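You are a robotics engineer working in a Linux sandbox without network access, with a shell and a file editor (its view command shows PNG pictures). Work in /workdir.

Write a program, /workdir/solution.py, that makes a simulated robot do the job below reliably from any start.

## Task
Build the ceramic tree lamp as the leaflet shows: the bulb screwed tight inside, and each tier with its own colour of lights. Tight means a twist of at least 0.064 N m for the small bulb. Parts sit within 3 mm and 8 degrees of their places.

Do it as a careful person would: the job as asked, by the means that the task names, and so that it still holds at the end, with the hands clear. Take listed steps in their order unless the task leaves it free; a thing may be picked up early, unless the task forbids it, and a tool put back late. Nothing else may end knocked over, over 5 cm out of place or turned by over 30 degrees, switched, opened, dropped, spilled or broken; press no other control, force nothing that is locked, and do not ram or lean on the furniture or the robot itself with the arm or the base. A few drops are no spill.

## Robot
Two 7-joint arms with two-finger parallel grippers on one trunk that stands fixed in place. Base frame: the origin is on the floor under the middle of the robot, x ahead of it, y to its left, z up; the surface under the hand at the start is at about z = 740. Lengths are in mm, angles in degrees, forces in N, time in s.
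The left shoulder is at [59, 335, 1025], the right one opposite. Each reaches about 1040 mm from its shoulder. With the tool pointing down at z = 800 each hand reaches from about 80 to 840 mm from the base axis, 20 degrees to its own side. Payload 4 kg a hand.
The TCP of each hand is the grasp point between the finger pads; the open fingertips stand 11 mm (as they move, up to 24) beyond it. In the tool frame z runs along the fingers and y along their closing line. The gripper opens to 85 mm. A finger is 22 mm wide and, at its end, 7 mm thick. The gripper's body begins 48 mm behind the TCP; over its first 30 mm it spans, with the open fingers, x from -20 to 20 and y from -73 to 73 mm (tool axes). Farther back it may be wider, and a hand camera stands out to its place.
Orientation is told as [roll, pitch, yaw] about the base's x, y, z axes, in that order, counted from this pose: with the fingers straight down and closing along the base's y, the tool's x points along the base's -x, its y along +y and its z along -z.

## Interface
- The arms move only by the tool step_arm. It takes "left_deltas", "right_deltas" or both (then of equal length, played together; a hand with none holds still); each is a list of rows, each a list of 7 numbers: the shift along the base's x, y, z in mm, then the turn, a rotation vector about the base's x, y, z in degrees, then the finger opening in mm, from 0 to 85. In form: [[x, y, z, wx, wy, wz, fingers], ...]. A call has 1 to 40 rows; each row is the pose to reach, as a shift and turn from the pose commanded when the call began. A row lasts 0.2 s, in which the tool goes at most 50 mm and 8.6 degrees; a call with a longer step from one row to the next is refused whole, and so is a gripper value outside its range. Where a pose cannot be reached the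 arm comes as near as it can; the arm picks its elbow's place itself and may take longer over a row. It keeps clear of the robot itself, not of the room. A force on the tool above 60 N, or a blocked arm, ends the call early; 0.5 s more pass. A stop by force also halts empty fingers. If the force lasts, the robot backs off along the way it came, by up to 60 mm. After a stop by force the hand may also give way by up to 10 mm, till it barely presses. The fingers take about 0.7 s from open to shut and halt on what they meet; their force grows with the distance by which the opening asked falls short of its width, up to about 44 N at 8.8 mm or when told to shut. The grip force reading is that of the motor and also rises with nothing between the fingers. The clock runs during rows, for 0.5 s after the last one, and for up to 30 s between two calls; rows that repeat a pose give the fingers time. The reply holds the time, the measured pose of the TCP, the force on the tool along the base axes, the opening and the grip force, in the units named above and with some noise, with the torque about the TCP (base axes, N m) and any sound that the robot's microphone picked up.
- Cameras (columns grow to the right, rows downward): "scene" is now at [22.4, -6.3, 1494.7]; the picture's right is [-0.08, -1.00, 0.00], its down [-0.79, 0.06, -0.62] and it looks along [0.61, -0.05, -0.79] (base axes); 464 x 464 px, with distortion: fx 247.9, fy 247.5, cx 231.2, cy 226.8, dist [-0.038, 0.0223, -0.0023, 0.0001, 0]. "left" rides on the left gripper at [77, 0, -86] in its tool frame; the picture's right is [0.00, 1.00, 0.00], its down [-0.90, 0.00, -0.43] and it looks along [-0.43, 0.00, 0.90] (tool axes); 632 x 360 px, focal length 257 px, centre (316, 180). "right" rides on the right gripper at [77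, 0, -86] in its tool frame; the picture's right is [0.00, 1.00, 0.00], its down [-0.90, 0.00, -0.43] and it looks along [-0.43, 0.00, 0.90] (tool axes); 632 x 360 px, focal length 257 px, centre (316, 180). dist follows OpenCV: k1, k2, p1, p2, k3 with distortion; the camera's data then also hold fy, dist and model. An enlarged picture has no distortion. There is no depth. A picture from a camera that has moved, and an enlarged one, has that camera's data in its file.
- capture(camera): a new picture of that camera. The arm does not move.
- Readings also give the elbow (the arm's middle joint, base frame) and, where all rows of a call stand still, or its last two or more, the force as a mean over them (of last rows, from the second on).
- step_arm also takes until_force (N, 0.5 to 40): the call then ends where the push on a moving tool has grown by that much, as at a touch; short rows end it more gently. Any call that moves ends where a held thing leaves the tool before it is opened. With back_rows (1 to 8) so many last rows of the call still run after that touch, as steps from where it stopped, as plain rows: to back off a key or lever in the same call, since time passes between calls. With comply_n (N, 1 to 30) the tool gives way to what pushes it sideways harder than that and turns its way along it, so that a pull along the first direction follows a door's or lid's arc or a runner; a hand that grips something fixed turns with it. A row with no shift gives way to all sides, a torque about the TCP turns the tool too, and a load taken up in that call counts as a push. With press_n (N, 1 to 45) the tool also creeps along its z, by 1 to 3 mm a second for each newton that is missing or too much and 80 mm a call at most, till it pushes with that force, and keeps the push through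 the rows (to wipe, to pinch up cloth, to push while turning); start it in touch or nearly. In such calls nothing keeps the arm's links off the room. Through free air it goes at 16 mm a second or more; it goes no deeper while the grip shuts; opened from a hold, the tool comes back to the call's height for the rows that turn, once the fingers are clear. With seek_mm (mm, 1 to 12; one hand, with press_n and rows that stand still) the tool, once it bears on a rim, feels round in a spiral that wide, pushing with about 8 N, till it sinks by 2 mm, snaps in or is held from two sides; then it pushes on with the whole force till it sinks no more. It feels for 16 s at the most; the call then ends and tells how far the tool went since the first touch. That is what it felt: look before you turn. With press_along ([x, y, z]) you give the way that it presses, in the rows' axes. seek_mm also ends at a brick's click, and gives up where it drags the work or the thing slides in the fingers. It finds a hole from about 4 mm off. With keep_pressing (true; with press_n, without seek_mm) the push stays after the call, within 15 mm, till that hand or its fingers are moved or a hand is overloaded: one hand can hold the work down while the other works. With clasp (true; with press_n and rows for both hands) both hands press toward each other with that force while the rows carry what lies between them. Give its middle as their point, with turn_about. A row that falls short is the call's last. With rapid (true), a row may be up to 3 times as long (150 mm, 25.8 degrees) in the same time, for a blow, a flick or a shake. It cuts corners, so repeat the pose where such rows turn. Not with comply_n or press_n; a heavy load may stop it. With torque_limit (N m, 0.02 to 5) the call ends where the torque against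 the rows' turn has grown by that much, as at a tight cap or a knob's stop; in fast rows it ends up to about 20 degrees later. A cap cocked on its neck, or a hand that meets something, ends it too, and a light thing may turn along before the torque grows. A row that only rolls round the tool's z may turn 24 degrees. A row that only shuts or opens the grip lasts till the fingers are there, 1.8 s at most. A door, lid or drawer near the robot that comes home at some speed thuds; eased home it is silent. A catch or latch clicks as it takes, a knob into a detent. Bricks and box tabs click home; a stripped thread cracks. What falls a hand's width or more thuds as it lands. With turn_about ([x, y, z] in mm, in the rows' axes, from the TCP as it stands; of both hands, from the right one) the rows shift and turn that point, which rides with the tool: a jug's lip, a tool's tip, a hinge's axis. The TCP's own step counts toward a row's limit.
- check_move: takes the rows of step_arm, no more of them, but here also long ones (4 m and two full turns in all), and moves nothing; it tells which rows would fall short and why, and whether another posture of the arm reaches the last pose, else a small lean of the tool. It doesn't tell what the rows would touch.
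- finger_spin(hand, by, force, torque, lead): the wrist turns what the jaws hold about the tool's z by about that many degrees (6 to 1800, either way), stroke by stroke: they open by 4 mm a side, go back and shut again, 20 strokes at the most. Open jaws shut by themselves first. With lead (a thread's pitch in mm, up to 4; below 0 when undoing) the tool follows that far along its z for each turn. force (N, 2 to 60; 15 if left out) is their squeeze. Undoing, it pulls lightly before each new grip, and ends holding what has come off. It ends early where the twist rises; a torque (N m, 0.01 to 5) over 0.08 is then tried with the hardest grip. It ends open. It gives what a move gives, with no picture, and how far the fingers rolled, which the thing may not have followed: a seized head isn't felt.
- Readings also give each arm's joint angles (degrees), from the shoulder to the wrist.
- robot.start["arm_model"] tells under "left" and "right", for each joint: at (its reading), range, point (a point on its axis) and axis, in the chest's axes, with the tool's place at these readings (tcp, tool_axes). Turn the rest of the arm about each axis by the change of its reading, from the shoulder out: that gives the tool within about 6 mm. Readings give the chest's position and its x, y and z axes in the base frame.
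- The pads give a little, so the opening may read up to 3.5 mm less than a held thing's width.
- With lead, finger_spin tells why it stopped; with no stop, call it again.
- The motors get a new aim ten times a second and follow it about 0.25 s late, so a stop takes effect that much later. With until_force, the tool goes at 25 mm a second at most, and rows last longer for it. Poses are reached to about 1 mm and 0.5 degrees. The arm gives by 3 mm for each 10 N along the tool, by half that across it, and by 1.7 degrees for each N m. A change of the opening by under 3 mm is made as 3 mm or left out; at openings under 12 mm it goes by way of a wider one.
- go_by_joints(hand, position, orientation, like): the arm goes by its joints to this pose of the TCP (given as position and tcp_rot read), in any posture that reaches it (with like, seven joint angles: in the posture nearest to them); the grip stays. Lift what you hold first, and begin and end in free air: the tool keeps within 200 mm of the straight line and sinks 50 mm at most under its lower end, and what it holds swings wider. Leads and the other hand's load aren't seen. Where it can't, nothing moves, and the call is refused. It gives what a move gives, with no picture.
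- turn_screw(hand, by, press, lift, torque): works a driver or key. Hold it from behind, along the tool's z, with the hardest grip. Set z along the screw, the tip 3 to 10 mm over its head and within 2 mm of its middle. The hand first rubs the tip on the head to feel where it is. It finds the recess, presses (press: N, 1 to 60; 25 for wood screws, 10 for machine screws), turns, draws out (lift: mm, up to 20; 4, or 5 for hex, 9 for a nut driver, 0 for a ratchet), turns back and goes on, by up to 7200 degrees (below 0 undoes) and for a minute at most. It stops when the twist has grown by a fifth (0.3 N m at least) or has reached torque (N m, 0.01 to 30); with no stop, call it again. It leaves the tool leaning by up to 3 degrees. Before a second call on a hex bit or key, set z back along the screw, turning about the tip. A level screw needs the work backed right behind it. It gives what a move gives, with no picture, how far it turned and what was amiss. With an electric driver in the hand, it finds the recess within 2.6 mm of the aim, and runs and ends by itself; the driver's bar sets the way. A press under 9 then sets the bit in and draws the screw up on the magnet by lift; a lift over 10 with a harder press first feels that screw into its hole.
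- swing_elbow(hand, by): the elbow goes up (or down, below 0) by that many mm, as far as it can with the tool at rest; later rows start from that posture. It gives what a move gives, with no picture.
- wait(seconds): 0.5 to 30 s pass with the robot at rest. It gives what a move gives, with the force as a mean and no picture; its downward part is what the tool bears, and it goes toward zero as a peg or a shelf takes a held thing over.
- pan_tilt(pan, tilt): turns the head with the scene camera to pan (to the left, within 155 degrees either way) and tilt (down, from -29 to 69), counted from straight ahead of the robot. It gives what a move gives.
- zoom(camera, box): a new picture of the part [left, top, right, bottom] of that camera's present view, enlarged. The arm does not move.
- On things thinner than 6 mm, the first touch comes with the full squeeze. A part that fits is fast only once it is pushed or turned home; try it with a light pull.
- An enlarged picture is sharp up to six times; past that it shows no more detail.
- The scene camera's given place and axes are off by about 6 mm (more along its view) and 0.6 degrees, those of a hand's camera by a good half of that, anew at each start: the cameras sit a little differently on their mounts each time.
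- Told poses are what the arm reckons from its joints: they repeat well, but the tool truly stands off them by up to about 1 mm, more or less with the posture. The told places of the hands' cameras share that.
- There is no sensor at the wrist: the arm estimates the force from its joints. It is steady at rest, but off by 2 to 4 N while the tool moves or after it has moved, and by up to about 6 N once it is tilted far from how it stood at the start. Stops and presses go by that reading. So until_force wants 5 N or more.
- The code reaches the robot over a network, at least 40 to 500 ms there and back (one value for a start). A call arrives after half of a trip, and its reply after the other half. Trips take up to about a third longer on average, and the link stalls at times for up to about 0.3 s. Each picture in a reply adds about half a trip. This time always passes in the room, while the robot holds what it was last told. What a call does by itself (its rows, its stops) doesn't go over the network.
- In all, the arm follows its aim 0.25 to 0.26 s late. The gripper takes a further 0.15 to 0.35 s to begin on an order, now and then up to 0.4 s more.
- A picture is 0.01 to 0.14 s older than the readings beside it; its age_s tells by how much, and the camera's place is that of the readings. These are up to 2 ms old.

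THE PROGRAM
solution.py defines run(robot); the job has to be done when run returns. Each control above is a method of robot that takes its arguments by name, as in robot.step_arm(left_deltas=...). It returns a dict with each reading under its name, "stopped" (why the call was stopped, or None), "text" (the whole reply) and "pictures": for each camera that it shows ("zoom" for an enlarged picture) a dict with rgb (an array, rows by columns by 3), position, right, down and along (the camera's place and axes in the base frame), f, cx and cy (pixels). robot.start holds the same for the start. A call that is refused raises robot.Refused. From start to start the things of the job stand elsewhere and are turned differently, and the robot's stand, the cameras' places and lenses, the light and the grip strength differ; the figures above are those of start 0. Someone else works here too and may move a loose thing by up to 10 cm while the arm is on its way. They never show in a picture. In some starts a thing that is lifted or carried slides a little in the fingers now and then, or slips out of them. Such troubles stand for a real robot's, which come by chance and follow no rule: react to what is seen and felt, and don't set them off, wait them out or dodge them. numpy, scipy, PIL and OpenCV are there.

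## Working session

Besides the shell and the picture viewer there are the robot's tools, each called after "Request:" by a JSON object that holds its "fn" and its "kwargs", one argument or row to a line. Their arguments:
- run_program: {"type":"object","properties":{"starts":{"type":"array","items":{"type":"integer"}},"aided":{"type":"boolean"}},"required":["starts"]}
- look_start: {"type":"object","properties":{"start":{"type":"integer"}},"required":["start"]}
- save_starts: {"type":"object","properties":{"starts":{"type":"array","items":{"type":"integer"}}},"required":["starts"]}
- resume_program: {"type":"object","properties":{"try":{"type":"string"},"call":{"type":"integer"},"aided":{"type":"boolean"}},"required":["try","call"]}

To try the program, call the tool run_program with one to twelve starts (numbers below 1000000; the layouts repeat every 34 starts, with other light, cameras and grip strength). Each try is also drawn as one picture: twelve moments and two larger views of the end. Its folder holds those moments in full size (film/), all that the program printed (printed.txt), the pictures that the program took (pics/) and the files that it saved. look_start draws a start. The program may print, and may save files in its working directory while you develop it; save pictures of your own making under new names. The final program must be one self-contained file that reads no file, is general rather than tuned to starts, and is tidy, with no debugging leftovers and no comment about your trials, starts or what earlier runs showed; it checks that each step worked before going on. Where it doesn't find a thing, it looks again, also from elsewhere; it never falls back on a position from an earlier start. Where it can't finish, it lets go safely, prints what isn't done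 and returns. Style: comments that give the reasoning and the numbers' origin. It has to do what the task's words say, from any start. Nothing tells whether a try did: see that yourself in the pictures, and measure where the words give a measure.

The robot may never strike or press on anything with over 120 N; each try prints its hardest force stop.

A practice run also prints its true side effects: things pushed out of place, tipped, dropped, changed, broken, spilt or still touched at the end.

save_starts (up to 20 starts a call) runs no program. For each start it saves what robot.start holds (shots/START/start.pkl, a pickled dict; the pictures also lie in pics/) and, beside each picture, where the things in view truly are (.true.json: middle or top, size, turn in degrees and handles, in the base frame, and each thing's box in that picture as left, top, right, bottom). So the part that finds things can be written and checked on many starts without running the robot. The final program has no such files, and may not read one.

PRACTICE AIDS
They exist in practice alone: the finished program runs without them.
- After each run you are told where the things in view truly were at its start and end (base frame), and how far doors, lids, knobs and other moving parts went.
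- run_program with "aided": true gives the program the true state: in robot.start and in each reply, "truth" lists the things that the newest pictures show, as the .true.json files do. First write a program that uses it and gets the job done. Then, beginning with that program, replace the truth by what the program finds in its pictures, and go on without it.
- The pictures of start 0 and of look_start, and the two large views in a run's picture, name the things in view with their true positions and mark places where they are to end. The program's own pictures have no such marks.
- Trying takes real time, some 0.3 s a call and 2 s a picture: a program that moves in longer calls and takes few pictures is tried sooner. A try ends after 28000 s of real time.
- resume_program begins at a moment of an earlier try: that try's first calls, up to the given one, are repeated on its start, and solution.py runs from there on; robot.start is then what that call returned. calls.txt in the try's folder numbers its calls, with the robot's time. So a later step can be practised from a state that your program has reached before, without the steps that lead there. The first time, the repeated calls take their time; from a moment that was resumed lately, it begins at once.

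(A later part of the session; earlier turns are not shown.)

```bash
cd /workdir/dev; cat src/d_parts.py src/e_find.py
```

```text
# ---------------------------------------------------------------- the parts
# All sizes were measured on the parts, in pictures of the hand cameras.  A part's frame has its
# origin at the middle of its foot and z along its axis.

def lathe(*profile, x=0.0, y=0.0):
    """A round, convex piece from (height, radius) pairs."""
    return np.vstack([circle(radius, z, 20, x, y) for z, radius in profile])


def block(x0, x1, y0, y1, z0, z1):
    return np.array(list(itertools.product((x0, x1), (y0, y1), (z0, z1))), float)


def skin_of(pieces, spacing):
    """Points on the faces of convex pieces, about `spacing` apart."""
    points = []
    for piece in pieces:
        for corners in piece[ConvexHull(piece).simplices]:
            count = math.ceil(cdist(corners, corners).max() / spacing * 1.5)
            shares = np.array([(i, j, count - i - j) for i in range(count + 1) for j in range(count + 1 - i)])
            points.append(shares @ corners / count)
    points = np.vstack([*pieces, *points])
    return points[np.unique(np.round(points / spacing), axis=0, return_index=True)[1]]


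class Shape:
    """A part's colour and convex pieces.  It is held where it is `width` wide, at the height `grip`
    on its axis, with the fingertips one of `depths` beyond that point, from any of so many `sides`.
    `fallen` is how it is turned when it lies on its side; `holes` of that `bore` show from above."""

    fallen = holes = None

    def __init__(self, colour, pieces, **measures):
        self.colour, self.pieces = colour, pieces
        corners = np.vstack(pieces)
        self.height, self.radius = corners[:, 2].max(), np.hypot(*corners[:, :2].T).max()
        self.skin = skin_of(pieces, 3.5 if self.radius < 50 else 5)
        self.__dict__.update(measures)


def tier(skirt, waist, shoulder, collar, sockets, socket_yaw):
    """A tier from its outline's (height, radius) pairs.  The next part rests on the shoulder, round
    the square collar, which is 12 high.  The sockets' tops are at the (height, radius) given."""
    half, (rim, out) = collar / 2, sockets
    sockets = np.array([out * heading(socket_yaw + 90 * i) + rim * UP for i in range(4)])
    pieces = [lathe((0, skirt), (5, skirt), waist), lathe(waist, shoulder),
              block(-half, half, -half, half, shoulder[0], shoulder[0] + 12)]
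    pieces += [lathe((5, 7.5), (rim, 7.5), x=x, y=y) for x, y, _ in sockets]
    return Shape('green', pieces, shoulder=shoulder[0], sockets=sockets, holes=sockets - CHAMFER * UP, bore=HOLE,
                 width=collar, grip=shoulder[0] + 9, depths=(7, 5, 3), sides=4)


def star_point(angle):
    """One of the star's five points, with its bevel; the star's middle is 34 above its foot."""
    flat = np.array([r * heading(angle + a)[:2] for r, a in ((0, 0), (10.5, -36), (20.7, 0), (10.5, 36))])
    return np.array([(x, y * side, 34 + z) for size, y in ((1, 4.6), (0.91, 5.8)) for z, x in size * flat for side in (-1, 1)])


STEM = 11.0                         # length of the stems of the lights and of the star
HOLE = Bore(2.8)                    # the holes for them in the tiers,
TRAY_HOLE = Bore(3.0)               # in the tray,
CAP_HOLE = Bore(4.0, cap=8.2)       # and in the tip's white cap
SOCKET = Bore(10.0)                 # the bulb's socket
CHAMFER = 1.2                       # in a tier, such a hole's dark part begins this far below the rim
LIGHTS = ('red', 'yellow', 'blue')
TIERS = ('large', 'medium', 'small')
SHAPES = {
    'base': Shape('white', [lathe((0, 61), (20, 60.5), (34, 46)), block(-23, 23, -23, 23, 34, 46)], shoulder=34.0),
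    'large': tier(76, (20, 52), (48, 34), 40, (20, 70), 0),
    'medium': tier(61, (20, 40), (46, 27), 31, (20.3, 52), 45),
    'small': tier(43, (19, 25), (44, 18), 20, (21.3, 36), 0),
    'tip': Shape('green', [lathe((0, 26.5), (3, 26.5), (31, 9.3)), lathe((31, 9), (42, 8.2))],
                 holes=np.array([42 * UP]), bore=CAP_HOLE, width=18.0, grip=37, depths=(6, 4), sides=8),
    'star': Shape('yellow', [lathe((0, 2.3), (1, 2.5), (STEM, 2.5)), lathe((STEM, 5.7), (24, 5.7))]
                  + [star_point(72 * i) for i in range(5)], width=12.0, grip=34, depths=(8, 4), sides=2,
                  fallen=about('x', 90)),
    'bulb': Shape('white', [lathe((0, 3.3), (3, 6.3), (16.7, 6.3)),
                            lathe((16.7, 6.8), (24, 10.9), (45.5, 10.9), (56.4, 6.2), (59, 0.5))],
                  width=21.6, grip=35, depths=(8, 6, 4, 2), sides=24, fallen=about('y', -90)),
    **{colour: Shape(colour, [lathe((0, 2.3), (1, 2.5), (STEM, 2.5)),
                              lathe((10.5, 6.2), (20, 6.6), (24, 5.8), (29, 4.3), (33, 2.6), (37, 0.6))],
                     width=12.4, grip=19, depths=(5.5, 3.5, 2), sides=24, fallen=about('y', -90))
       for colour in LIGHTS},
    # The wooden tray has its origin in its top face, amid the twelve holes, and x towards the star.
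    'tray': Shape(None, [block(-185, 185, -44, 44, -18, 0)]),
}
TRAY_TOP = TABLE + 18
TRAY_HOLES = np.array([(43.0 * (i - 2.5), y, 0) for i in range(6) for y in (-21.5, 21.5)])
TRAY_BULB_HOLE = np.array([-158.0, 0, 0])
TRAY_STAR_HOLE = np.array([162.0, 0, 0])
STOCK = {kind: 4 if kind in LIGHTS else 1 for kind in SHAPES if kind != 'tray'}


class Thing:
    def __init__(self, kind, pose):
        self.kind, self.shape, self.pose = kind, SHAPES[kind], pose

    def __str__(self):
        return self.kind + (' light' if self.kind in LIGHTS else ' tier' if self.kind in TIERS else '')

    @property
    def lying(self):
        return self.shape.fallen is not None and self.pose.tilt > 20

    @property
    def aslant(self):
        """Whether it is a tier or the tip that leans on something."""
        return self.shape.fallen is None and self.pose.tilt > 2

    @property
    def middle(self):
        return self.pose(UP * self.shape.height / 2)

    @property
    def pieces(self):
        return [self.pose(piece) for piece in self.shape.pieces]

    @property
    def skin(self):
        return self.pose(self.shape.skin)

    @property
    def surroundings(self):
        """Points that frame the thing with some room to spare."""
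        return np.vstack([self.skin + offset for offset in 8 * np.vstack([np.eye(3), -np.eye(3)])])

# ---------------------------------------------------------------- finding things in a picture

def find_tray(view, near):
    """The tray by its twelve holes.  The wide hole for the bulb tells its ends apart."""
    def wide_hole(pose):
        hole, rim = (view.sample(view.pale, pose(TRAY_BULB_HOLE + circle(r))[None]).mean() for r in (4, 14))
        return 3 * max(0.0, 1 - hole / max(rim, 1))

    pose, holes = find_pattern(view, standing((*near[:2], TRAY_TOP)), 450, TRAY_HOLE, TRAY_HOLES, wide_hole)
    return pose if len(holes) >= 5 else None


def find_leaflet(view):
    """The leaflet's corners (foot left, foot right, top right, top left): it is the white
    patch with the most green drawn on it, and stands on the table, leaning back."""
    white, green = view.mask('white'), view.mask('green')
    outlines, _ = cv2.findContours(white, cv2.RETR_EXTERNAL, cv2.CHAIN_APPROX_NONE)
    outlines = [o for o in outlines if cv2.contourArea(o) > 0.02 * white.size]
    if not outlines:
        return None
    points = max(outlines, key=lambda o: green[cv2.drawContours(0 * white, [o], 0, 1, cv2.FILLED) > 0].sum())
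    points = np.c_[points[:, 0], np.ones(len(points))]
    sides = []
    for _ in range(4):              # the longest straight runs; other white things may touch it
        lines = np.cross(points[::10], np.roll(points, -120, 0)[::10])
        lines /= np.maximum(np.hypot(*lines[:, :2].T), 1e-9)[:, None]
        on = np.abs(lines @ points.T) < 2.5
        run = points[on[on.sum(1).argmax()], :2]
        du, dv, u, v = cv2.fitLine(run.astype(np.float32), cv2.DIST_HUBER, 0, 0.01, 0.01)[:, 0]
        line = np.array([dv, -du, du * v - dv * u])
        sides.append((line, run.mean(0)))
        points = points[np.abs(points @ line) > 8]
    (top, _), *rest, (foot, _) = sorted(sides, key=lambda side: side[1][1])
    left, right = (line for line, _ in sorted(rest, key=lambda side: side[1][0]))
    uv = np.cross([foot, foot, top, top], [left, right, right, left])
    uv = uv[:, :2] / uv[:, 2:]
    feet = view.at_height(uv[:2], TABLE)
    along = feet[1] - feet[0]
    up = np.cross(np.cross(*view.rays(uv[[0, 3]])), np.cross(*view.rays(uv[[1, 2]])))    # where the sides meet
    normal = np.cross(along, up)
    rays = view.rays(uv)
    corners = view.camera.p + rays * ((feet[0] - view.camera.p) @ normal / (rays @ normal))[:, None]
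    return corners if 200 < norm(along) < 500 and 100 < corners[2:, 2].mean() - TABLE < 450 else None


def read_colours(view, corners):
    """The colours of the lights for the large, medium and small tier.  The leaflet has a heading
    and three rows of four steps; steps 4, 6 and 8 show the new lights in their upper half."""
    def amount(colour, step):
        row, column = divmod(step - 1, 4)
        across, down = np.meshgrid(0.02 + 0.24 * (column + np.linspace(0.1, 0.98, 80)),
                                   0.105 + 0.29 * (row + np.linspace(0, 0.6, 50)))
        points = corners[3] + across[..., None] * (corners[2] - corners[3]) + down[..., None] * (corners[0] - corners[3])
        return int(view.sample(masks[colour], points).sum())

    masks = {colour: view.mask(colour) for colour in LIGHTS}
    return max(itertools.permutations(LIGHTS), key=lambda order: sum(map(amount, order, (4, 6, 8))))


def fit_on_level(view, mask, thing):
    """Fits a part's outline by sliding and turning it on its level.  Returns the part and the overlap."""
    pose, pivot = thing.pose, thing.middle
    turns = thing.kind == 'star' or thing.lying
    pieces = thing.shape.pieces[:3] if thing.kind in TIERS else thing.shape.pieces
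    if thing.kind in ('star', 'bulb', *LIGHTS) and not thing.lying and pose.p[2] > TABLE + 4:
        pieces = pieces[1:]                             # its stem or thread is in a hole

    def pose_of(x):
        R = about('z', x[2] if turns else 0)
        return Frame(pivot + (x[0], x[1], 0) + R @ (pose.p - pivot), R @ pose.R)

    pose, overlap = fit_outline(view, mask, pieces, pose_of, np.array([15.0, 15.0, 30.0][:3 if turns else 2]))
    return Thing(thing.kind, pose), overlap


def identify(view, mask, uv, kinds, tray):
    """Which of these kinds of part shows at a pixel, and how it rests on the table or the tray.
    Returns the part and how well its outline overlaps the mask."""
    def resting(kind, R, level):
        shape = SHAPES[kind]
        foot = level - (np.vstack(shape.pieces) @ R[2]).min()
        offset = R[:, 2] * shape.height * (0.6 if kind in ('star', *LIGHTS) else 0.4 if kind in TIERS else 0.5)
        return Thing(kind, Frame(view.at_height(uv, foot + offset[2]) - offset, R))

    def trial(kind, R):
        thing = resting(kind, R, TABLE)
        over_tray = resting(kind, R, TRAY_TOP - STEM * (not thing.lying))
        if kind in ('star', 'bulb', *LIGHTS) and np.all(np.abs(tray.inverse()(over_tray.middle)[:2]) < (185, 40)):
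            thing = over_tray
        return fit_on_level(view, mask, thing)

    upright = [trial(kind, about('z', tray.yaw + way)) for kind in kinds if kind != 'bulb'
               for way in ((0, 60, 120) if kind == 'star' else (0,))]
    thing, overlap = max(upright, key=lambda fit: fit[1], default=(None, 0.0))
    if thing and thing.kind == 'star' and norm(tray(TRAY_STAR_HOLE) - thing.pose(STEM * UP)) < 10:
        return Thing('star', standing(tray(TRAY_STAR_HOLE) - STEM * UP, thing.pose.yaw)), max(overlap, 0.7)
    if overlap < 0.85:
        fallen = [trial(kind, about('z', way) @ SHAPES[kind].fallen) for kind in kinds
                  if SHAPES[kind].fallen is not None for way in range(0, 360, 60)]
        other, better = max(fallen, key=lambda fit: fit[1], default=(None, 0.0))
        if better > overlap + 0.08:
            return other, better
    return thing, overlap


def fit_tier(view, kind, near, within):
    """A level tier by the holes of its sockets."""
    pattern = SHAPES[kind].holes
    pose, holes = find_pattern(view, standing(near.p + pattern[0, 2] * UP), SHAPES[kind].radius + within, HOLE,
                               pattern, lambda pose: 1 - norm(pose.p - near.p) / within)
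    if pose is None or norm(pose.p - near.p) > within:
        return None
    return standing(pose.p, near.yaw + wrap(pose.yaw - near.yaw, 90))


def fit_tier_in_space(views, kind, near):
    """A tier that may stand high or aslant, or None.  Its holes are where the lines of sight
    from two places cross, and three of them give its pose.  Seen aslant, they look narrower."""
    rays = [(view.camera.p, unit(spot - view.camera.p)) for view in views for radius in (1.8, 2.6)
            for spot in dark_spots(view, standing(near), 200, radius)]
    points = []
    for (eye, way), (other_eye, other_way) in itertools.combinations(rays, 2):
        if angle_between(way, other_way) > 8:
            far, other_far = np.linalg.lstsq(np.c_[way, -other_way], other_eye - eye, rcond=None)[0]
            point = eye + far * way
            if norm(other_eye + other_far * other_way - point) < 1.5 and far > 80 and point[2] > TABLE + 8:
                points.append(point)
    holes, poses = SHAPES[kind].holes, []
    middle, side = holes.mean(0), norm(holes[0] - holes[1])
    for corner in points:
        for a, b in itertools.permutations([point for point in points if abs(norm(point - corner) - side) < 3], 2):
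            if abs(norm(a - b) - side * math.sqrt(2)) < 4:
                R = Rotation.align_vectors([a - corner, b - corner], holes[[0, 2]] - holes[1])[0].as_matrix()
                poses.append(Frame((a + b) / 2 - R @ middle, R))

    def support(pose):
        return sum(math.exp(-min(norm(np.cross(hole - eye, way)) for hole in pose(holes)) ** 2) for eye, way in rays)

    return max((pose for pose in poses if pose.tilt < 75), key=support, default=None)


def fit_base(view, near, within):
    """The base by its dark socket or, with the bulb in that, by its rim."""
    top = find_hole(view, standing(near.p + 46 * UP), SOCKET, within)
    if top is not None:
        return turn_of_base(view, standing(top - 46 * UP, near.yaw))
    rim = fit_ring(view, standing(near.p + 20 * UP), 60.5, dark_inside=False)
    return None if rim is None else turn_of_base(view, standing(rim - 20 * UP, near.yaw))


def turn_of_base(view, near):
    """The base's pose with its turn set right, but for quarter turns, by the faint edges of its square boss."""
    top = near.p + 46 * UP
    along, out = np.meshgrid(np.linspace(-17, 17, 35), np.arange(18, 28, 0.4))
    side = np.stack([out, along, 0 * out], -1)

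    def edges(yaw):
        levels = [view.sample(view.pale, standing(top, yaw + 90 * k)(side)) for k in range(4)]
        return sum(np.abs(np.median(level[2:] - level[:-2], axis=1)).max() for level in levels)

    yaws = np.arange(-45, 45)
    scores = np.array([edges(near.yaw + yaw) for yaw in yaws])
    peak = np.maximum(scores - (scores.max() + np.median(scores)) / 2, 0)
    return standing(near.p, near.yaw + np.angle(peak @ np.exp(4j * np.radians(yaws)), deg=True) / 4)


def fit_tip(view, near, within):
    """The tip by the hole in its white cap.  Eight lobes give its turn but for 45 degrees; the square
    recess underneath lies as the square in that hole does, which has green slivers along its sides."""
    top = find_hole(view, standing(near.p + 42 * UP), CAP_HOLE, within)
    if top is None:
        return None
    ways = circle(1, count=96)

    def wave(image, middle, radii, count):
        ring = view.sample(image, middle + ways * radii[:, None, None]).mean(0)
        return np.angle(ring @ (ways[:, :2] @ (1, 1j)) ** count, deg=True) / count

    r, g, b = view.channels
    lobes = wave((view.mask('green') == 1).astype(np.float32), top - 39 * UP, np.linspace(22, 28, 13), 8)
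    square = wave((g - r) / (g + r + 30), top - 0.5 * UP, np.linspace(2.8, 3.8, 6), 4)
    return standing(top - 42 * UP, near.yaw + wrap(square + wrap(lobes - square, 45) - near.yaw, 90))


def fit_exactly(view, thing, within):
    """A part's pose by its holes or else by its edges, or None.  A light's colour is guide enough.
    Shade may hide half of the bulb from its mask, so that is looked for widely and either way round."""
    def slide(pose, along, across, turn):
        axes = about('z', bearing(pose.R[:, 2]) if thing.lying else pose.yaw)
        return fit_by_edges(view, Thing(thing.kind, pose), axes, [(-along, along), (-across, across), *[(0, 0)] * 3, (-turn, turn)])

    if thing.kind in ('bulb', 'star'):
        pose = thing.pose
        if thing.kind == 'bulb':
            ends = (nudged(thing, np.eye(3), np.array([0, 0, 0, 0, 0, turn])) for turn in (0, 180))
            pose = max((slide(end, 15, 4.5, 8) for end in ends), key=lambda fit: fit[1])[0]
        pose, fit = slide(pose, 6, 2.4, 4)
        return pose if fit > 0.47 else None
    if thing.kind in LIGHTS:
        return None
    if thing.kind in TIERS:
        return fit_tier(view, thing.kind, thing.pose, within)
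    return (fit_base if thing.kind == 'base' else fit_tip)(view, thing.pose, within)


def shows_switch(view, side):
    """Whether the base has its black switch on this frame's x axis; None if that wall faces away."""
    def wall(angles):
        return side(np.array([[62 * heading(angle) + z * UP for angle in angles] for z in (8, 9, 10, 11)]))

    switch, beside = wall(range(-4, 4)), wall((-17, -15, -13, 11, 13, 15))
    if unit(view.camera.p - switch[0, 4]) @ side.R[:, 0] < 0.1 or not view.shows(beside).all():
        return None
    return bool(np.median(view.sample(view.pale, switch)) < 0.45 * np.median(view.sample(view.pale, beside)))


def nudged(thing, axes, x):
    """The part's pose, shifted along the axes by x[:3] and turned about them, at its grip, by x[3:]."""
    pivot, R = thing.pose(thing.shape.grip * UP), turned(axes @ x[3:])
    return Frame(pivot + axes @ x[:3] + R @ (thing.pose.p - pivot), R @ thing.pose.R)


def fit_by_holes(view, thing, axes, spread):
    """Nudges a tier or the tip, by about `spread`, onto its holes, which a picture gives to
    about 0.25.  Returns the pose and how many holes were seen."""
    found = [(hole, find_hole(view, thing.pose * Frame(hole), thing.shape.bore, 8)) for hole in thing.shape.holes]
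    found = [(hole, view.project(seen)) for hole, seen in found if seen is not None]

    def misses(x):
        pose = nudged(thing, axes, x)
        off = [(view.project(pose(hole)) - uv) / view.scale(pose(hole)) for hole, uv in found]
        return np.r_[np.ravel(off) / 0.25, x / spread]

    return nudged(thing, axes, least_squares(misses, np.zeros(6), loss='soft_l1').x), len(found)


def fit_by_edges(view, thing, axes, ranges):
    """Nudges a small part within the six ranges till its outline lies on the picture's edges: these parts
    mirror what is round them, so their colour is no exact guide.  Returns the pose and the fit, 0 to 1."""
    x = np.zeros(6)
    coarse = [np.arange(low, high + 0.01, step) for (low, high), step in zip(ranges, (0.3, 0.3, 0.3, 2, 2, 2))]
    fine = [np.linspace(-0.75, 0.75, 7) * (steps[1] - steps[0]) if len(steps) > 1 else [0] for steps in coarse]
    for steps in (coarse, fine):
        pose = nudged(thing, axes, x)
        points, normals = contour(view, Thing(thing.kind, pose).pieces, 0.7)
        seen = view.shows(points)
        if seen.sum() < 20:
            return thing.pose, 0.0
        points, normals = pose.inverse()(points[seen]), normals[seen]
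        shifts, turns = (x[i:i + 3] + np.array(list(itertools.product(*steps[i:i + 3]))) for i in (0, 3))
        fits = np.array([edge_strength(view, nudged(thing, axes, np.r_[0, 0, 0, turn])(points)
                                       + (shifts @ axes.T)[:, None], normals) for turn in turns])
        # Parts seldom turn in the fingers, so a turn has to fit plainly better.
        i, j = np.unravel_index((fits - 0.02 * np.abs(turns).sum(1, keepdims=True)).argmax(), fits.shape)
        x = np.r_[shifts[j], turns[i]]
    return nudged(thing, axes, x), float(fits[i, j])
```

```bash
cd /workdir/dev; cat src/f_room.py src/g_bench.py
```

```text
# ---------------------------------------------------------------- keeping clear

SPARE = np.array([0] * 6 + [6] * 8)       # kept round each of the hand's boxes; only the fingers' ends are known exactly


def lowest(pose, opening, load=None):
    """The height of the lowest point of the hand with its load."""
    hand = ((hand_boxes(round(opening)) * pose.R[2]).min(1).sum(1) + pose.p[2] - SPARE).min()
    return min(hand, (pose * load.pose)(np.vstack(load.shape.pieces))[:, 2].min()) if load else hand


def clearance(pose, opening, points, enough, load=None):
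    """The least gap between the hand, with its load, and the points or the table; `enough` at the most."""
    boxes = hand_boxes(round(opening))
    gaps = [enough, lowest(pose, opening, load) - TABLE]
    x, y, z = local = pose.R.T @ points.T - (pose.p @ pose.R)[:, None]
    for group in (slice(0, 6), slice(6, 9), slice(9, None)):            # small groups have few points near them
        low, high = boxes[group, 0].min(0) - enough - 6, boxes[group, 1].max(0) + enough + 6
        near = local[:, (z > low[2]) & (z < high[2]) & (x > low[0]) & (x < high[0]) & (abs(y) < high[1])].T[:, None]
        if len(near):
            outside = np.maximum(np.maximum(boxes[group, 0] - near, near - boxes[group, 1]), 0)
            gaps.append((np.sqrt((outside ** 2).sum(2).min(0)) - SPARE[group]).min())
    if load:
        held = pose * load.pose
        x, y, z = held.R.T @ points.T - (held.p @ held.R)[:, None]
        beside, beyond = np.sqrt(x * x + y * y) - load.shape.radius, np.maximum(-z, z - load.shape.height)
        gaps.append(math.sqrt((np.maximum(beside, 0) ** 2 + np.maximum(beyond, 0) ** 2).min()))
    return min(gaps)


def forearm_gap(arm, pose, points):
    """The gap between the forearm, 55 in radius with its joints, and the points."""
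    wrist = pose.p - HAND_LENGTH * pose.R[:, 2]
    forearm = arm.elbow_for(wrist) - wrist
    near = points[points[:, 2] > min(wrist[2], wrist[2] + forearm[2]) - 80] - wrist
    along = np.clip(near @ forearm / (forearm @ forearm), 0, 1)
    return np.linalg.norm(near - along[:, None] * forearm, axis=1).min(initial=200) - 55


def is_free(arm, pose, points, gap, slack=0.0):
    """Whether the arm reaches the pose and keeps this gap there, with its fingers and load as they are."""
    return (arm.slack(pose) >= slack and clearance(pose, arm.grip, points, gap, arm.load) >= gap
            and forearm_gap(arm, pose, points) >= 10)


def detour(arm, firsts, lasts, level, free):
    """The stops of a winding way from one of the first poses to one of the last, or None.  From both ends, a tree
    of branches grows towards random poses above that level, and towards the other tree, till the two meet."""
    def grow(tree, target):
        branch = min(tree, key=lambda branch: norm(branch[-1].p - target.p) + 100 * norm(branch[-1].R - target.R))
        tree.append(branch + list(itertools.takewhile(free, arm.between(branch[-1], target, 3)))[-1:])
        return tree[-1][-1]

    trees, random = [[[pose] for pose in poses] for poses in (firsts, lasts)], np.random.default_rng(0)
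    for tree, other in (trees, trees[::-1]) * 300 if firsts and lasts else ():
        near = tree[random.integers(len(tree))][-1]
        place = np.maximum(random.normal(near.p, 70), (-math.inf, -math.inf, level))
        end = grow(tree, tool_pose(place, *random.normal(attitude(near), (40, 12, 0))))
        if grow(other, end) is end:
            stops, needed = trees[0][-1] + trees[1][-1][-2::-1], [0]
            while (i := needed[-1]) < len(stops) - 1:
                needed.append(next(j for j in range(len(stops) - 1, i, -1)
                                   if j == i + 1 or all(map(free, arm.between(stops[i], stops[j], 3)))))
            return [stops[i] for i in needed]
    return None


def route(arm, goal, points):
    """A free way to the goal: up, across and down.  It is as low and straight as can be, so that a
    thing that slips out has not far to fall; else it bends, passes things more closely, or winds."""
    start = arm.aim
    slack = min(-2, arm.slack(start), arm.slack(goal)) - 3

    def at_level(pose, z):
        return pose.shifted(UP * max(0, z - pose.p[2]))

    def is_open(a, b, gap):
        if norm((a.p - b.p)[:2]) + norm(a.R - b.R) < 1e-6:      # straight up or down, as tight as the end is
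            gap = clearance(min(a, b, key=lambda pose: pose.p[2]), arm.grip, points, gap + 2, arm.load) - 2
        return all(is_free(arm, pose, points, gap, slack) for pose in arm.between(a, b, 3))

    def legs(stops):
        return [(a, b) for a, b in itertools.pairwise([start, *stops, goal]) if norm(a.p - b.p) + norm(a.R - b.R) > 1e-6]

    def winding(gap):
        free = functools.partial(is_free, arm, points=points, gap=gap, slack=slack)
        above = [[pose for pose in (at_level(end, max(safe, end.p[2]) + rise) for rise in range(0, 120, 8))
                  if free(pose) and is_open(end, pose, gap)] for end in (start, goal)]
        return detour(arm, *above, safe, free)

    # A loose part, 60 high at the most, may have been moved into the way unseen.
    safe = max(pose.p[2] + TABLE + 66 - lowest(pose, arm.grip, arm.load) for pose in (start, goal))
    level = max(min(start.p[2], goal.p[2]), safe)
    direct = arm.between(start, goal)
    turn, lean, _ = attitude(direct[(len(direct) - 1) // 2])
    middle = (start.p + goal.p) / 2
    bends = [(0, None)] + [(0.6 * abs(far), tool_pose(middle - far * heading(arm.outward(middle)), turn, np.clip(lean, -10, 25)))
                           for far in (70, -70, 150, -150, 240)]
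    ways = [(rise + cost + 30 * (12 - gap), level + rise, bend, gap)
            for rise in range(0, 360, 16) for cost, bend in bends for gap in (12, 7)]
    for _, z, bend, gap in sorted(ways, key=lambda way: way[0]):
        stops = [at_level(pose, z) for pose in (start, bend, goal) if pose]
        if all(is_free(arm, stop, points, gap, slack) for stop in stops) and all(is_open(*leg, gap) for leg in legs(stops)):
            break
    else:
        stops = winding(12) or winding(7)
        say('  detour', stops and [np.r_[s.p, attitude(s)] for s in stops])  #D
        if stops is None:
            raise NoWay(f'the {arm.side} arm has no free way')
    return [pose for a, b in legs(stops) for pose in (*arm.between(a, b), b)][:-1]

# ---------------------------------------------------------------- the bench: what is where

HEAD_HEIGHT = 1495.0                # of the scene camera, from the task
COLOURS = ('green', 'white', *LIGHTS)


class Bench:
    """The robot at its table, and what it knows of the things there."""

    def __init__(self, robot):
        self.link = Link(robot)
        self.arms = [Arm(self.link, side) for side in ('left', 'right')]
        self.busy = None                    # the arm that is out over the table
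        self.head_fix, self.head_white = Frame(), white_of(robot.start['pictures']['scene']['rgb'])
        self.centre = None                  # rough middle of the parts
        self.tray = self.leaflet = self.wood = None
        self.colours = None                 # of the lights, for each tier from the bottom up
        self.table = None                   # the sides of the area that is surely table
        self.backdrop = np.zeros((0, 3))    # points of the leaflet and of what stands behind it
        self.hazard = np.zeros((0, 3))      # points round the lamp while a lost tier may be leaning on it
        self.loose, self.tree = [], []

    def obstacles(self, *without):
        return np.vstack([self.backdrop, self.hazard] + [t.skin for t in (self.tray, *self.loose, *self.tree) if t not in without])

    # ---- moving

    def parking(self, arm):
        """Beside the table and out of the head's sight."""
        way = bearing(self.centre) + 50 * arm.sign
        return tool_pose(arm.shoulder + 310 * heading(way) - 15 * UP, way, -20)

    def park(self):
        arm, self.busy = self.busy, None
        if arm:
            try:
                arm.follow(route(arm, self.parking(arm), self.obstacles()))
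            except Trouble:
                self.busy = arm
                raise
            arm.straighten()

    def travel(self, arm, goal):
        """Only one arm is over the table at a time, so they never meet."""
        if self.busy is not arm:
            self.park()
            self.busy = arm
        arm.follow(route(arm, goal, self.obstacles()))
        arm.raise_elbow()

    # ---- the head's view

    def overview(self):
        """One large picture of the table, put together from nine enlarged ones, 330 wide each."""
        self.park()
        whole = View(self.link.call('capture', camera='scene')['pictures']['scene'])
        middle, side = whole.project(self.centre + 50 * UP), int(330 * whole.scale(self.centre))
        tiles = []
        for offset in itertools.product((0, -1, 1), repeat=2):
            corner = np.round(middle + (np.array(offset) - 0.5) * side).astype(int)
            box = [int(v) for v in (*(corner - 2), *(corner + side + 2))]
            tiles.append(self.link.call('zoom', camera='scene', box=box)['pictures']['zoom'])
        first, width = tiles[0], len(tiles[0]['rgb'])
        margin = int(0.9 * width)
        blank = np.zeros((width + 2 * margin, width + 2 * margin, 3), np.uint8)
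        large = View(dict(first, rgb=blank, cx=first['cx'] + margin, cy=first['cy'] + margin),
                     self.head_fix, self.head_white)
        for tile in map(View, tiles[::-1]):
            ratio = large.f / tile.f
            cv2.warpAffine(tile.rgb, np.c_[ratio * np.eye(2), large.middle - ratio * tile.middle],
                           tuple(large.size), large.rgb, borderMode=cv2.BORDER_TRANSPARENT)
        return large

    def head_look(self, points):
        """A picture by the head, enlarged to these points."""
        self.park()
        uv = View(self.link.call('capture', camera='scene')['pictures']['scene'], self.head_fix).project(points)
        box = [int(v) for v in (*(uv.min(0) - 8), *(uv.max(0) + 8))]
        return View(self.link.call('zoom', camera='scene', box=box)['pictures']['zoom'], self.head_fix, self.head_white)

    def clear_the_view(self):
        """Finds the table by the green parts, and takes the arms out of the way."""
        picture = self.link.robot.start['pictures']['scene']
        for pan in (0, -50, 50, None):
            view = View(picture, white=self.head_white)
            r, g, b = view.channels
            green = view.at_height(np.argwhere((g > 1.45 * r) & (g > 1.15 * b) & (g > 25))[:, ::-1], TABLE + 25)
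            green = green[np.hypot(*green[:, :2].T) < 1000]     # what is farther is out of reach
            if len(green) > 30:
                break
            if pan is None:
                raise Trouble('no green parts are in sight')
            self.link.call('pan_tilt', pan=pan, tilt=45)
            picture = self.link.call('capture', camera='scene')['pictures']['scene']
        self.centre = green.mean(0)
        for arm in self.arms:
            arm.unwind(TABLE + 340)
            arm.go(self.parking(arm))
            arm.straighten()

    def take_stock(self, aside):
        """Finds all things, with the head turned to the table or by `aside` past it, and calibrates the cameras."""
        self.link.call('pan_tilt', pan=bearing(self.centre) + aside,
                       tilt=math.degrees(math.atan2(HEAD_HEIGHT - TABLE - 60, norm(self.centre[:2]))))
        self.head_fix = Frame()
        view = self.overview()
        self.take_in(view)
        self.calibrate(min(self.arms, key=lambda arm: abs(norm(arm.shoulder - self.tray.pose.p) - 500)))
        self.calibrate_head(view)
        self.take_in(view)
        feet = np.vstack([self.leaflet[:2], *self.tray.pieces, *(thing.pose.p for thing in self.loose)])
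        self.table = ConvexHull(feet[:, :2]).equations

    def take_in(self, view):
        """Takes all things from the head's picture."""
        tray, sheet = find_tray(view, self.centre), find_leaflet(view)
        if tray is None or sheet is None:
            raise Trouble('the tray or the leaflet is not in sight')
        self.tray = Thing('tray', tray)
        self.wood = view.tint(plane_grid(tray, 36, 3)) / view.white      # a colour card for the hands' cameras
        self.colours = read_colours(view, sheet)
        rear = standing(sheet[:2].mean(0), bearing(sheet[1] - sheet[0]))
        self.leaflet = np.vstack([sheet, sheet[:2] + 300 * rear.R[:, 1]])    # it stands like a tent
        # Jars stand behind the leaflet's line, partly hidden: that whole end of the table is kept clear of.
        self.backdrop = np.vstack([skin_of([np.vstack([sheet, sheet + 10 * rear.R[:, 1]])], 12),
                                   rear(skin_of([block(-380, 380, 50, 200, 0, 130)], 20))])
        self.loose = []
        self.survey(view)

    def calibrate_head(self, view):
        """The head's camera may be 20 off at the table; the tray, as the hand measured it, sets it right."""
        rough = find_tray(view, self.centre)
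        holes = [(find_hole(view, standing(rough(hole)), TRAY_HOLE, 5), self.tray.pose(hole)) for hole in TRAY_HOLES]
        seen, true = np.array([pair for pair in holes if pair[0] is not None]).transpose(1, 0, 2)
        uv = view.project(seen)

        def misses(x):
            view.camera = view.told * Frame(x[:3], turned(x[3:]))
            return np.r_[(view.project(true) - uv).ravel() / 0.4, x / (5, 5, 8, 0.6, 0.6, 0.6)]

        x = least_squares(misses, np.zeros(6)).x
        self.head_fix = Frame(x[:3], turned(x[3:]))
        view.camera = view.told * self.head_fix

    def mask_for(self, view, colour, thing=None):
        """The colour's mask, unknown where the leaflet, other known parts of that
        colour, or parts in front of the thing may be what the picture shows."""
        mask = view.mask(colour)
        if colour == 'green':           # glints and the white sockets belong to the green parts
            closed = cv2.morphologyEx(np.uint8(mask == 1), cv2.MORPH_CLOSE, np.ones((5, 5), np.uint8))
            mask[(filled(closed) > 0) & (mask == 0)] = 1
        view.paint(mask, [self.leaflet], UNKNOWN, wider=0.01 * view.f)
        for other in (*self.loose, *self.tree):
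            if other is thing or (other.middle - view.camera.p) @ view.camera.R[:, 2] < 40:
                continue
            alike = other.shape.colour == colour or (colour == 'white' and other.shape.colour == 'green')
            if alike or (thing and norm(other.middle - view.camera.p) < norm(thing.middle - view.camera.p)):
                cover = np.zeros_like(mask)
                view.paint(cover, other.pieces, 1, wider=3 * alike * view.scale(other.middle))
                mask[(cover > 0) & (alike | (mask == 0))] = UNKNOWN
        return mask

    def is_gone(self, view, thing):
        """Whether the picture plainly shows that the thing is not where it was."""
        outline = np.zeros_like(view.hidden)
        view.paint(outline, thing.pieces, 1)
        if not outline.any() or view.shows(thing.skin).mean() < 0.6:
            return False
        seen = self.mask_for(view, thing.shape.colour, thing)[outline > 0]
        return np.mean(seen == 0) > 0.7

    def strangers(self, view, colour, kinds):
        """The parts that explain those patches of a colour which no known part does, the best fits first."""
        mask, found = self.mask_for(view, colour), []
        for blob in blobs(np.uint8(mask == 1), 20):
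            middle = view.at_height(blob.mean(0), TABLE + 20)
            area = len(blob) / view.scale(middle) ** 2
            x, y, _ = self.tray.pose.inverse()(middle)
            if {'green': 700, 'white': 350}.get(colour, 70) < area < 25000 and abs(x) < 450 and -200 < y < 380:
                fitting = [kind for kind in kinds if SHAPES[kind].colour == colour
                           and 0.3 < area / (SHAPES[kind].radius * SHAPES[kind].height) < 7]
                alone = np.where(mask == UNKNOWN, mask, 0)
                alone[blob[:, 1], blob[:, 0]] = 1
                thing, overlap = identify(view, alone, blob.mean(0), fitting, self.tray.pose)
                if overlap > 0.55 and view.shows(thing.skin).mean() > 0.7:
                    found.append((overlap, thing))
        return [thing for _, thing in sorted(found, key=lambda fit: -fit[0])]

    def discover(self, view):
        """Adds the missing parts that a picture shows."""
        for colour in COLOURS:
            for thing in self.strangers(view, colour, [kind for kind in STOCK if self.missing(kind)]):
                if self.missing(thing.kind):
                    if thing.shape.holes is not None or thing.kind in ('base', 'bulb'):
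                        thing.pose = fit_exactly(view, thing, 15) or thing.pose
                    self.loose.append(thing)

    def survey(self, view):
        """Lists the loose parts anew.  Those that don't show stay as they were, unless their place is plainly
        empty.  So do those that have fallen, which from this one side may look as if they stood."""
        known = self.loose
        self.loose = [thing for thing in known if thing.aslant or thing.pose.p[2] > TRAY_TOP + 14
                      or thing.lying and not self.is_gone(view, thing)]
        self.discover(view)
        for thing in known:
            found = any(other.kind == thing.kind and norm(other.middle - thing.middle) < 20 for other in self.loose)
            if self.missing(thing.kind) and not found and not self.is_gone(view, thing):
                self.loose.append(thing)
        rec('over', None, view, self, self.loose + self.tree, len(self.loose))  #D

    def missing(self, kind):
        """How many parts of this kind are not accounted for."""
        loads = [arm.load for arm in self.arms if arm.load]
        return STOCK[kind] - sum(thing.kind == kind for thing in (*self.loose, *self.tree, *loads))

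    # ---- the hands' cameras

    def calibration_poses(self, arm):
        """Seven poses from which the hand sees the tray, as unlike as can be.  The first shows the most of it."""
        def holes_seen(pose):
            seen = arm.camera(pose).inverse()(holes)
            return np.all(np.abs(seen[:, :2] / seen[:, 2:] + (0, 0.2)) < (1.05, 0.38), axis=1).sum()

        holes, points, out = self.tray.pose(TRAY_HOLES), self.obstacles(), arm.outward(self.tray.pose.p)
        poses = [arm.pose_to_see(self.tray.pose((x, 0, 0)), distance, out + turn, lean) for distance in (200, 150, 250)
                 for lean in (15, 0, 35, -20) for turn in range(-120, 121, 30) for x in (0, -60, 60)]
        poses = [pose for pose in poses if holes_seen(pose) >= 7 and is_free(arm, pose, points, 25, slack=5)]
        chosen = sorted(poses, key=holes_seen, reverse=True)[:1]
        while 0 < len(chosen) < 7:
            chosen.append(max(poses, key=lambda pose: min(
                norm(pose.R - other.R) + norm(pose.R[:, 2] - other.R[:, 2]) + norm(pose.p - other.p) / 200 for other in chosen)))
        return chosen[:1] + sorted(chosen[1:], key=lambda pose: wrap(attitude(pose)[0] - out))

    def calibrate(self, arm):
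        """Finds where the hand's camera truly sits and how the arm sags, by looking at the tray's holes from several sides."""
        rough, white, sightings = self.tray.pose, None, []
        for pose in self.calibration_poses(arm):
            try:
                self.travel(arm, pose)
            except NoWay:
                continue
            arm.rest()
            view = arm.look(rough(TRAY_HOLES * 1.2))
            seen, holes = find_pattern(view, rough, 170, TRAY_HOLE, TRAY_HOLES,
                                       lambda trial: 1 - norm(trial.p - rough.p) / 20 - norm(trial.R - rough.R) * 5)
            if len(holes) >= 4 and norm(seen.p - rough.p) < 40:
                sightings += [(view, number, view.project(hole)) for number, hole in holes.items()]
                if white is None:
                    rough, white = seen, view.tint(plane_grid(seen, 36, 3)) / self.wood
        if len({view for view, _, _ in sightings}) < 3:
            raise Trouble(f'the {arm.side} camera could not be calibrated')

        def misses(x):
            fix, tray = Frame(x[:3], turned(x[3:6])), standing(rough.p + x[6:9], rough.yaw + x[9])
            for view, _, _ in sightings:
                view.camera = view.told * fix
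            off = [(view.project(tray(TRAY_HOLES[k])) - uv) / view.scale(tray.p) for view, k, uv in sightings]
            return np.r_[np.ravel(off) / 0.5, x[:6] / (3, 3, 5, 0.4, 0.4, 0.4), (tray.p[2] - TRAY_TOP) / 0.7]

        x = least_squares(misses, np.zeros(10), loss='soft_l1').x
        sag = (rough.p[2] + x[8] - TRAY_TOP) * UP       # where the tray seems high, the arm is lower than it reckons
        self.tray.pose = standing(rough.p + x[6:9] - sag, rough.yaw + x[9])
        arm.fix, arm.white = Frame(x[:3], turned(x[3:6])), white
        arm.sag, arm.aim = arm.sag + sag, arm.aim.shifted(-sag)
        print('calibration', arm.side, x.round(2), (self.tray.pose.p + sag).round(2), len(sightings), np.std(misses(x)[:-7]) * 0.5)  #D
```

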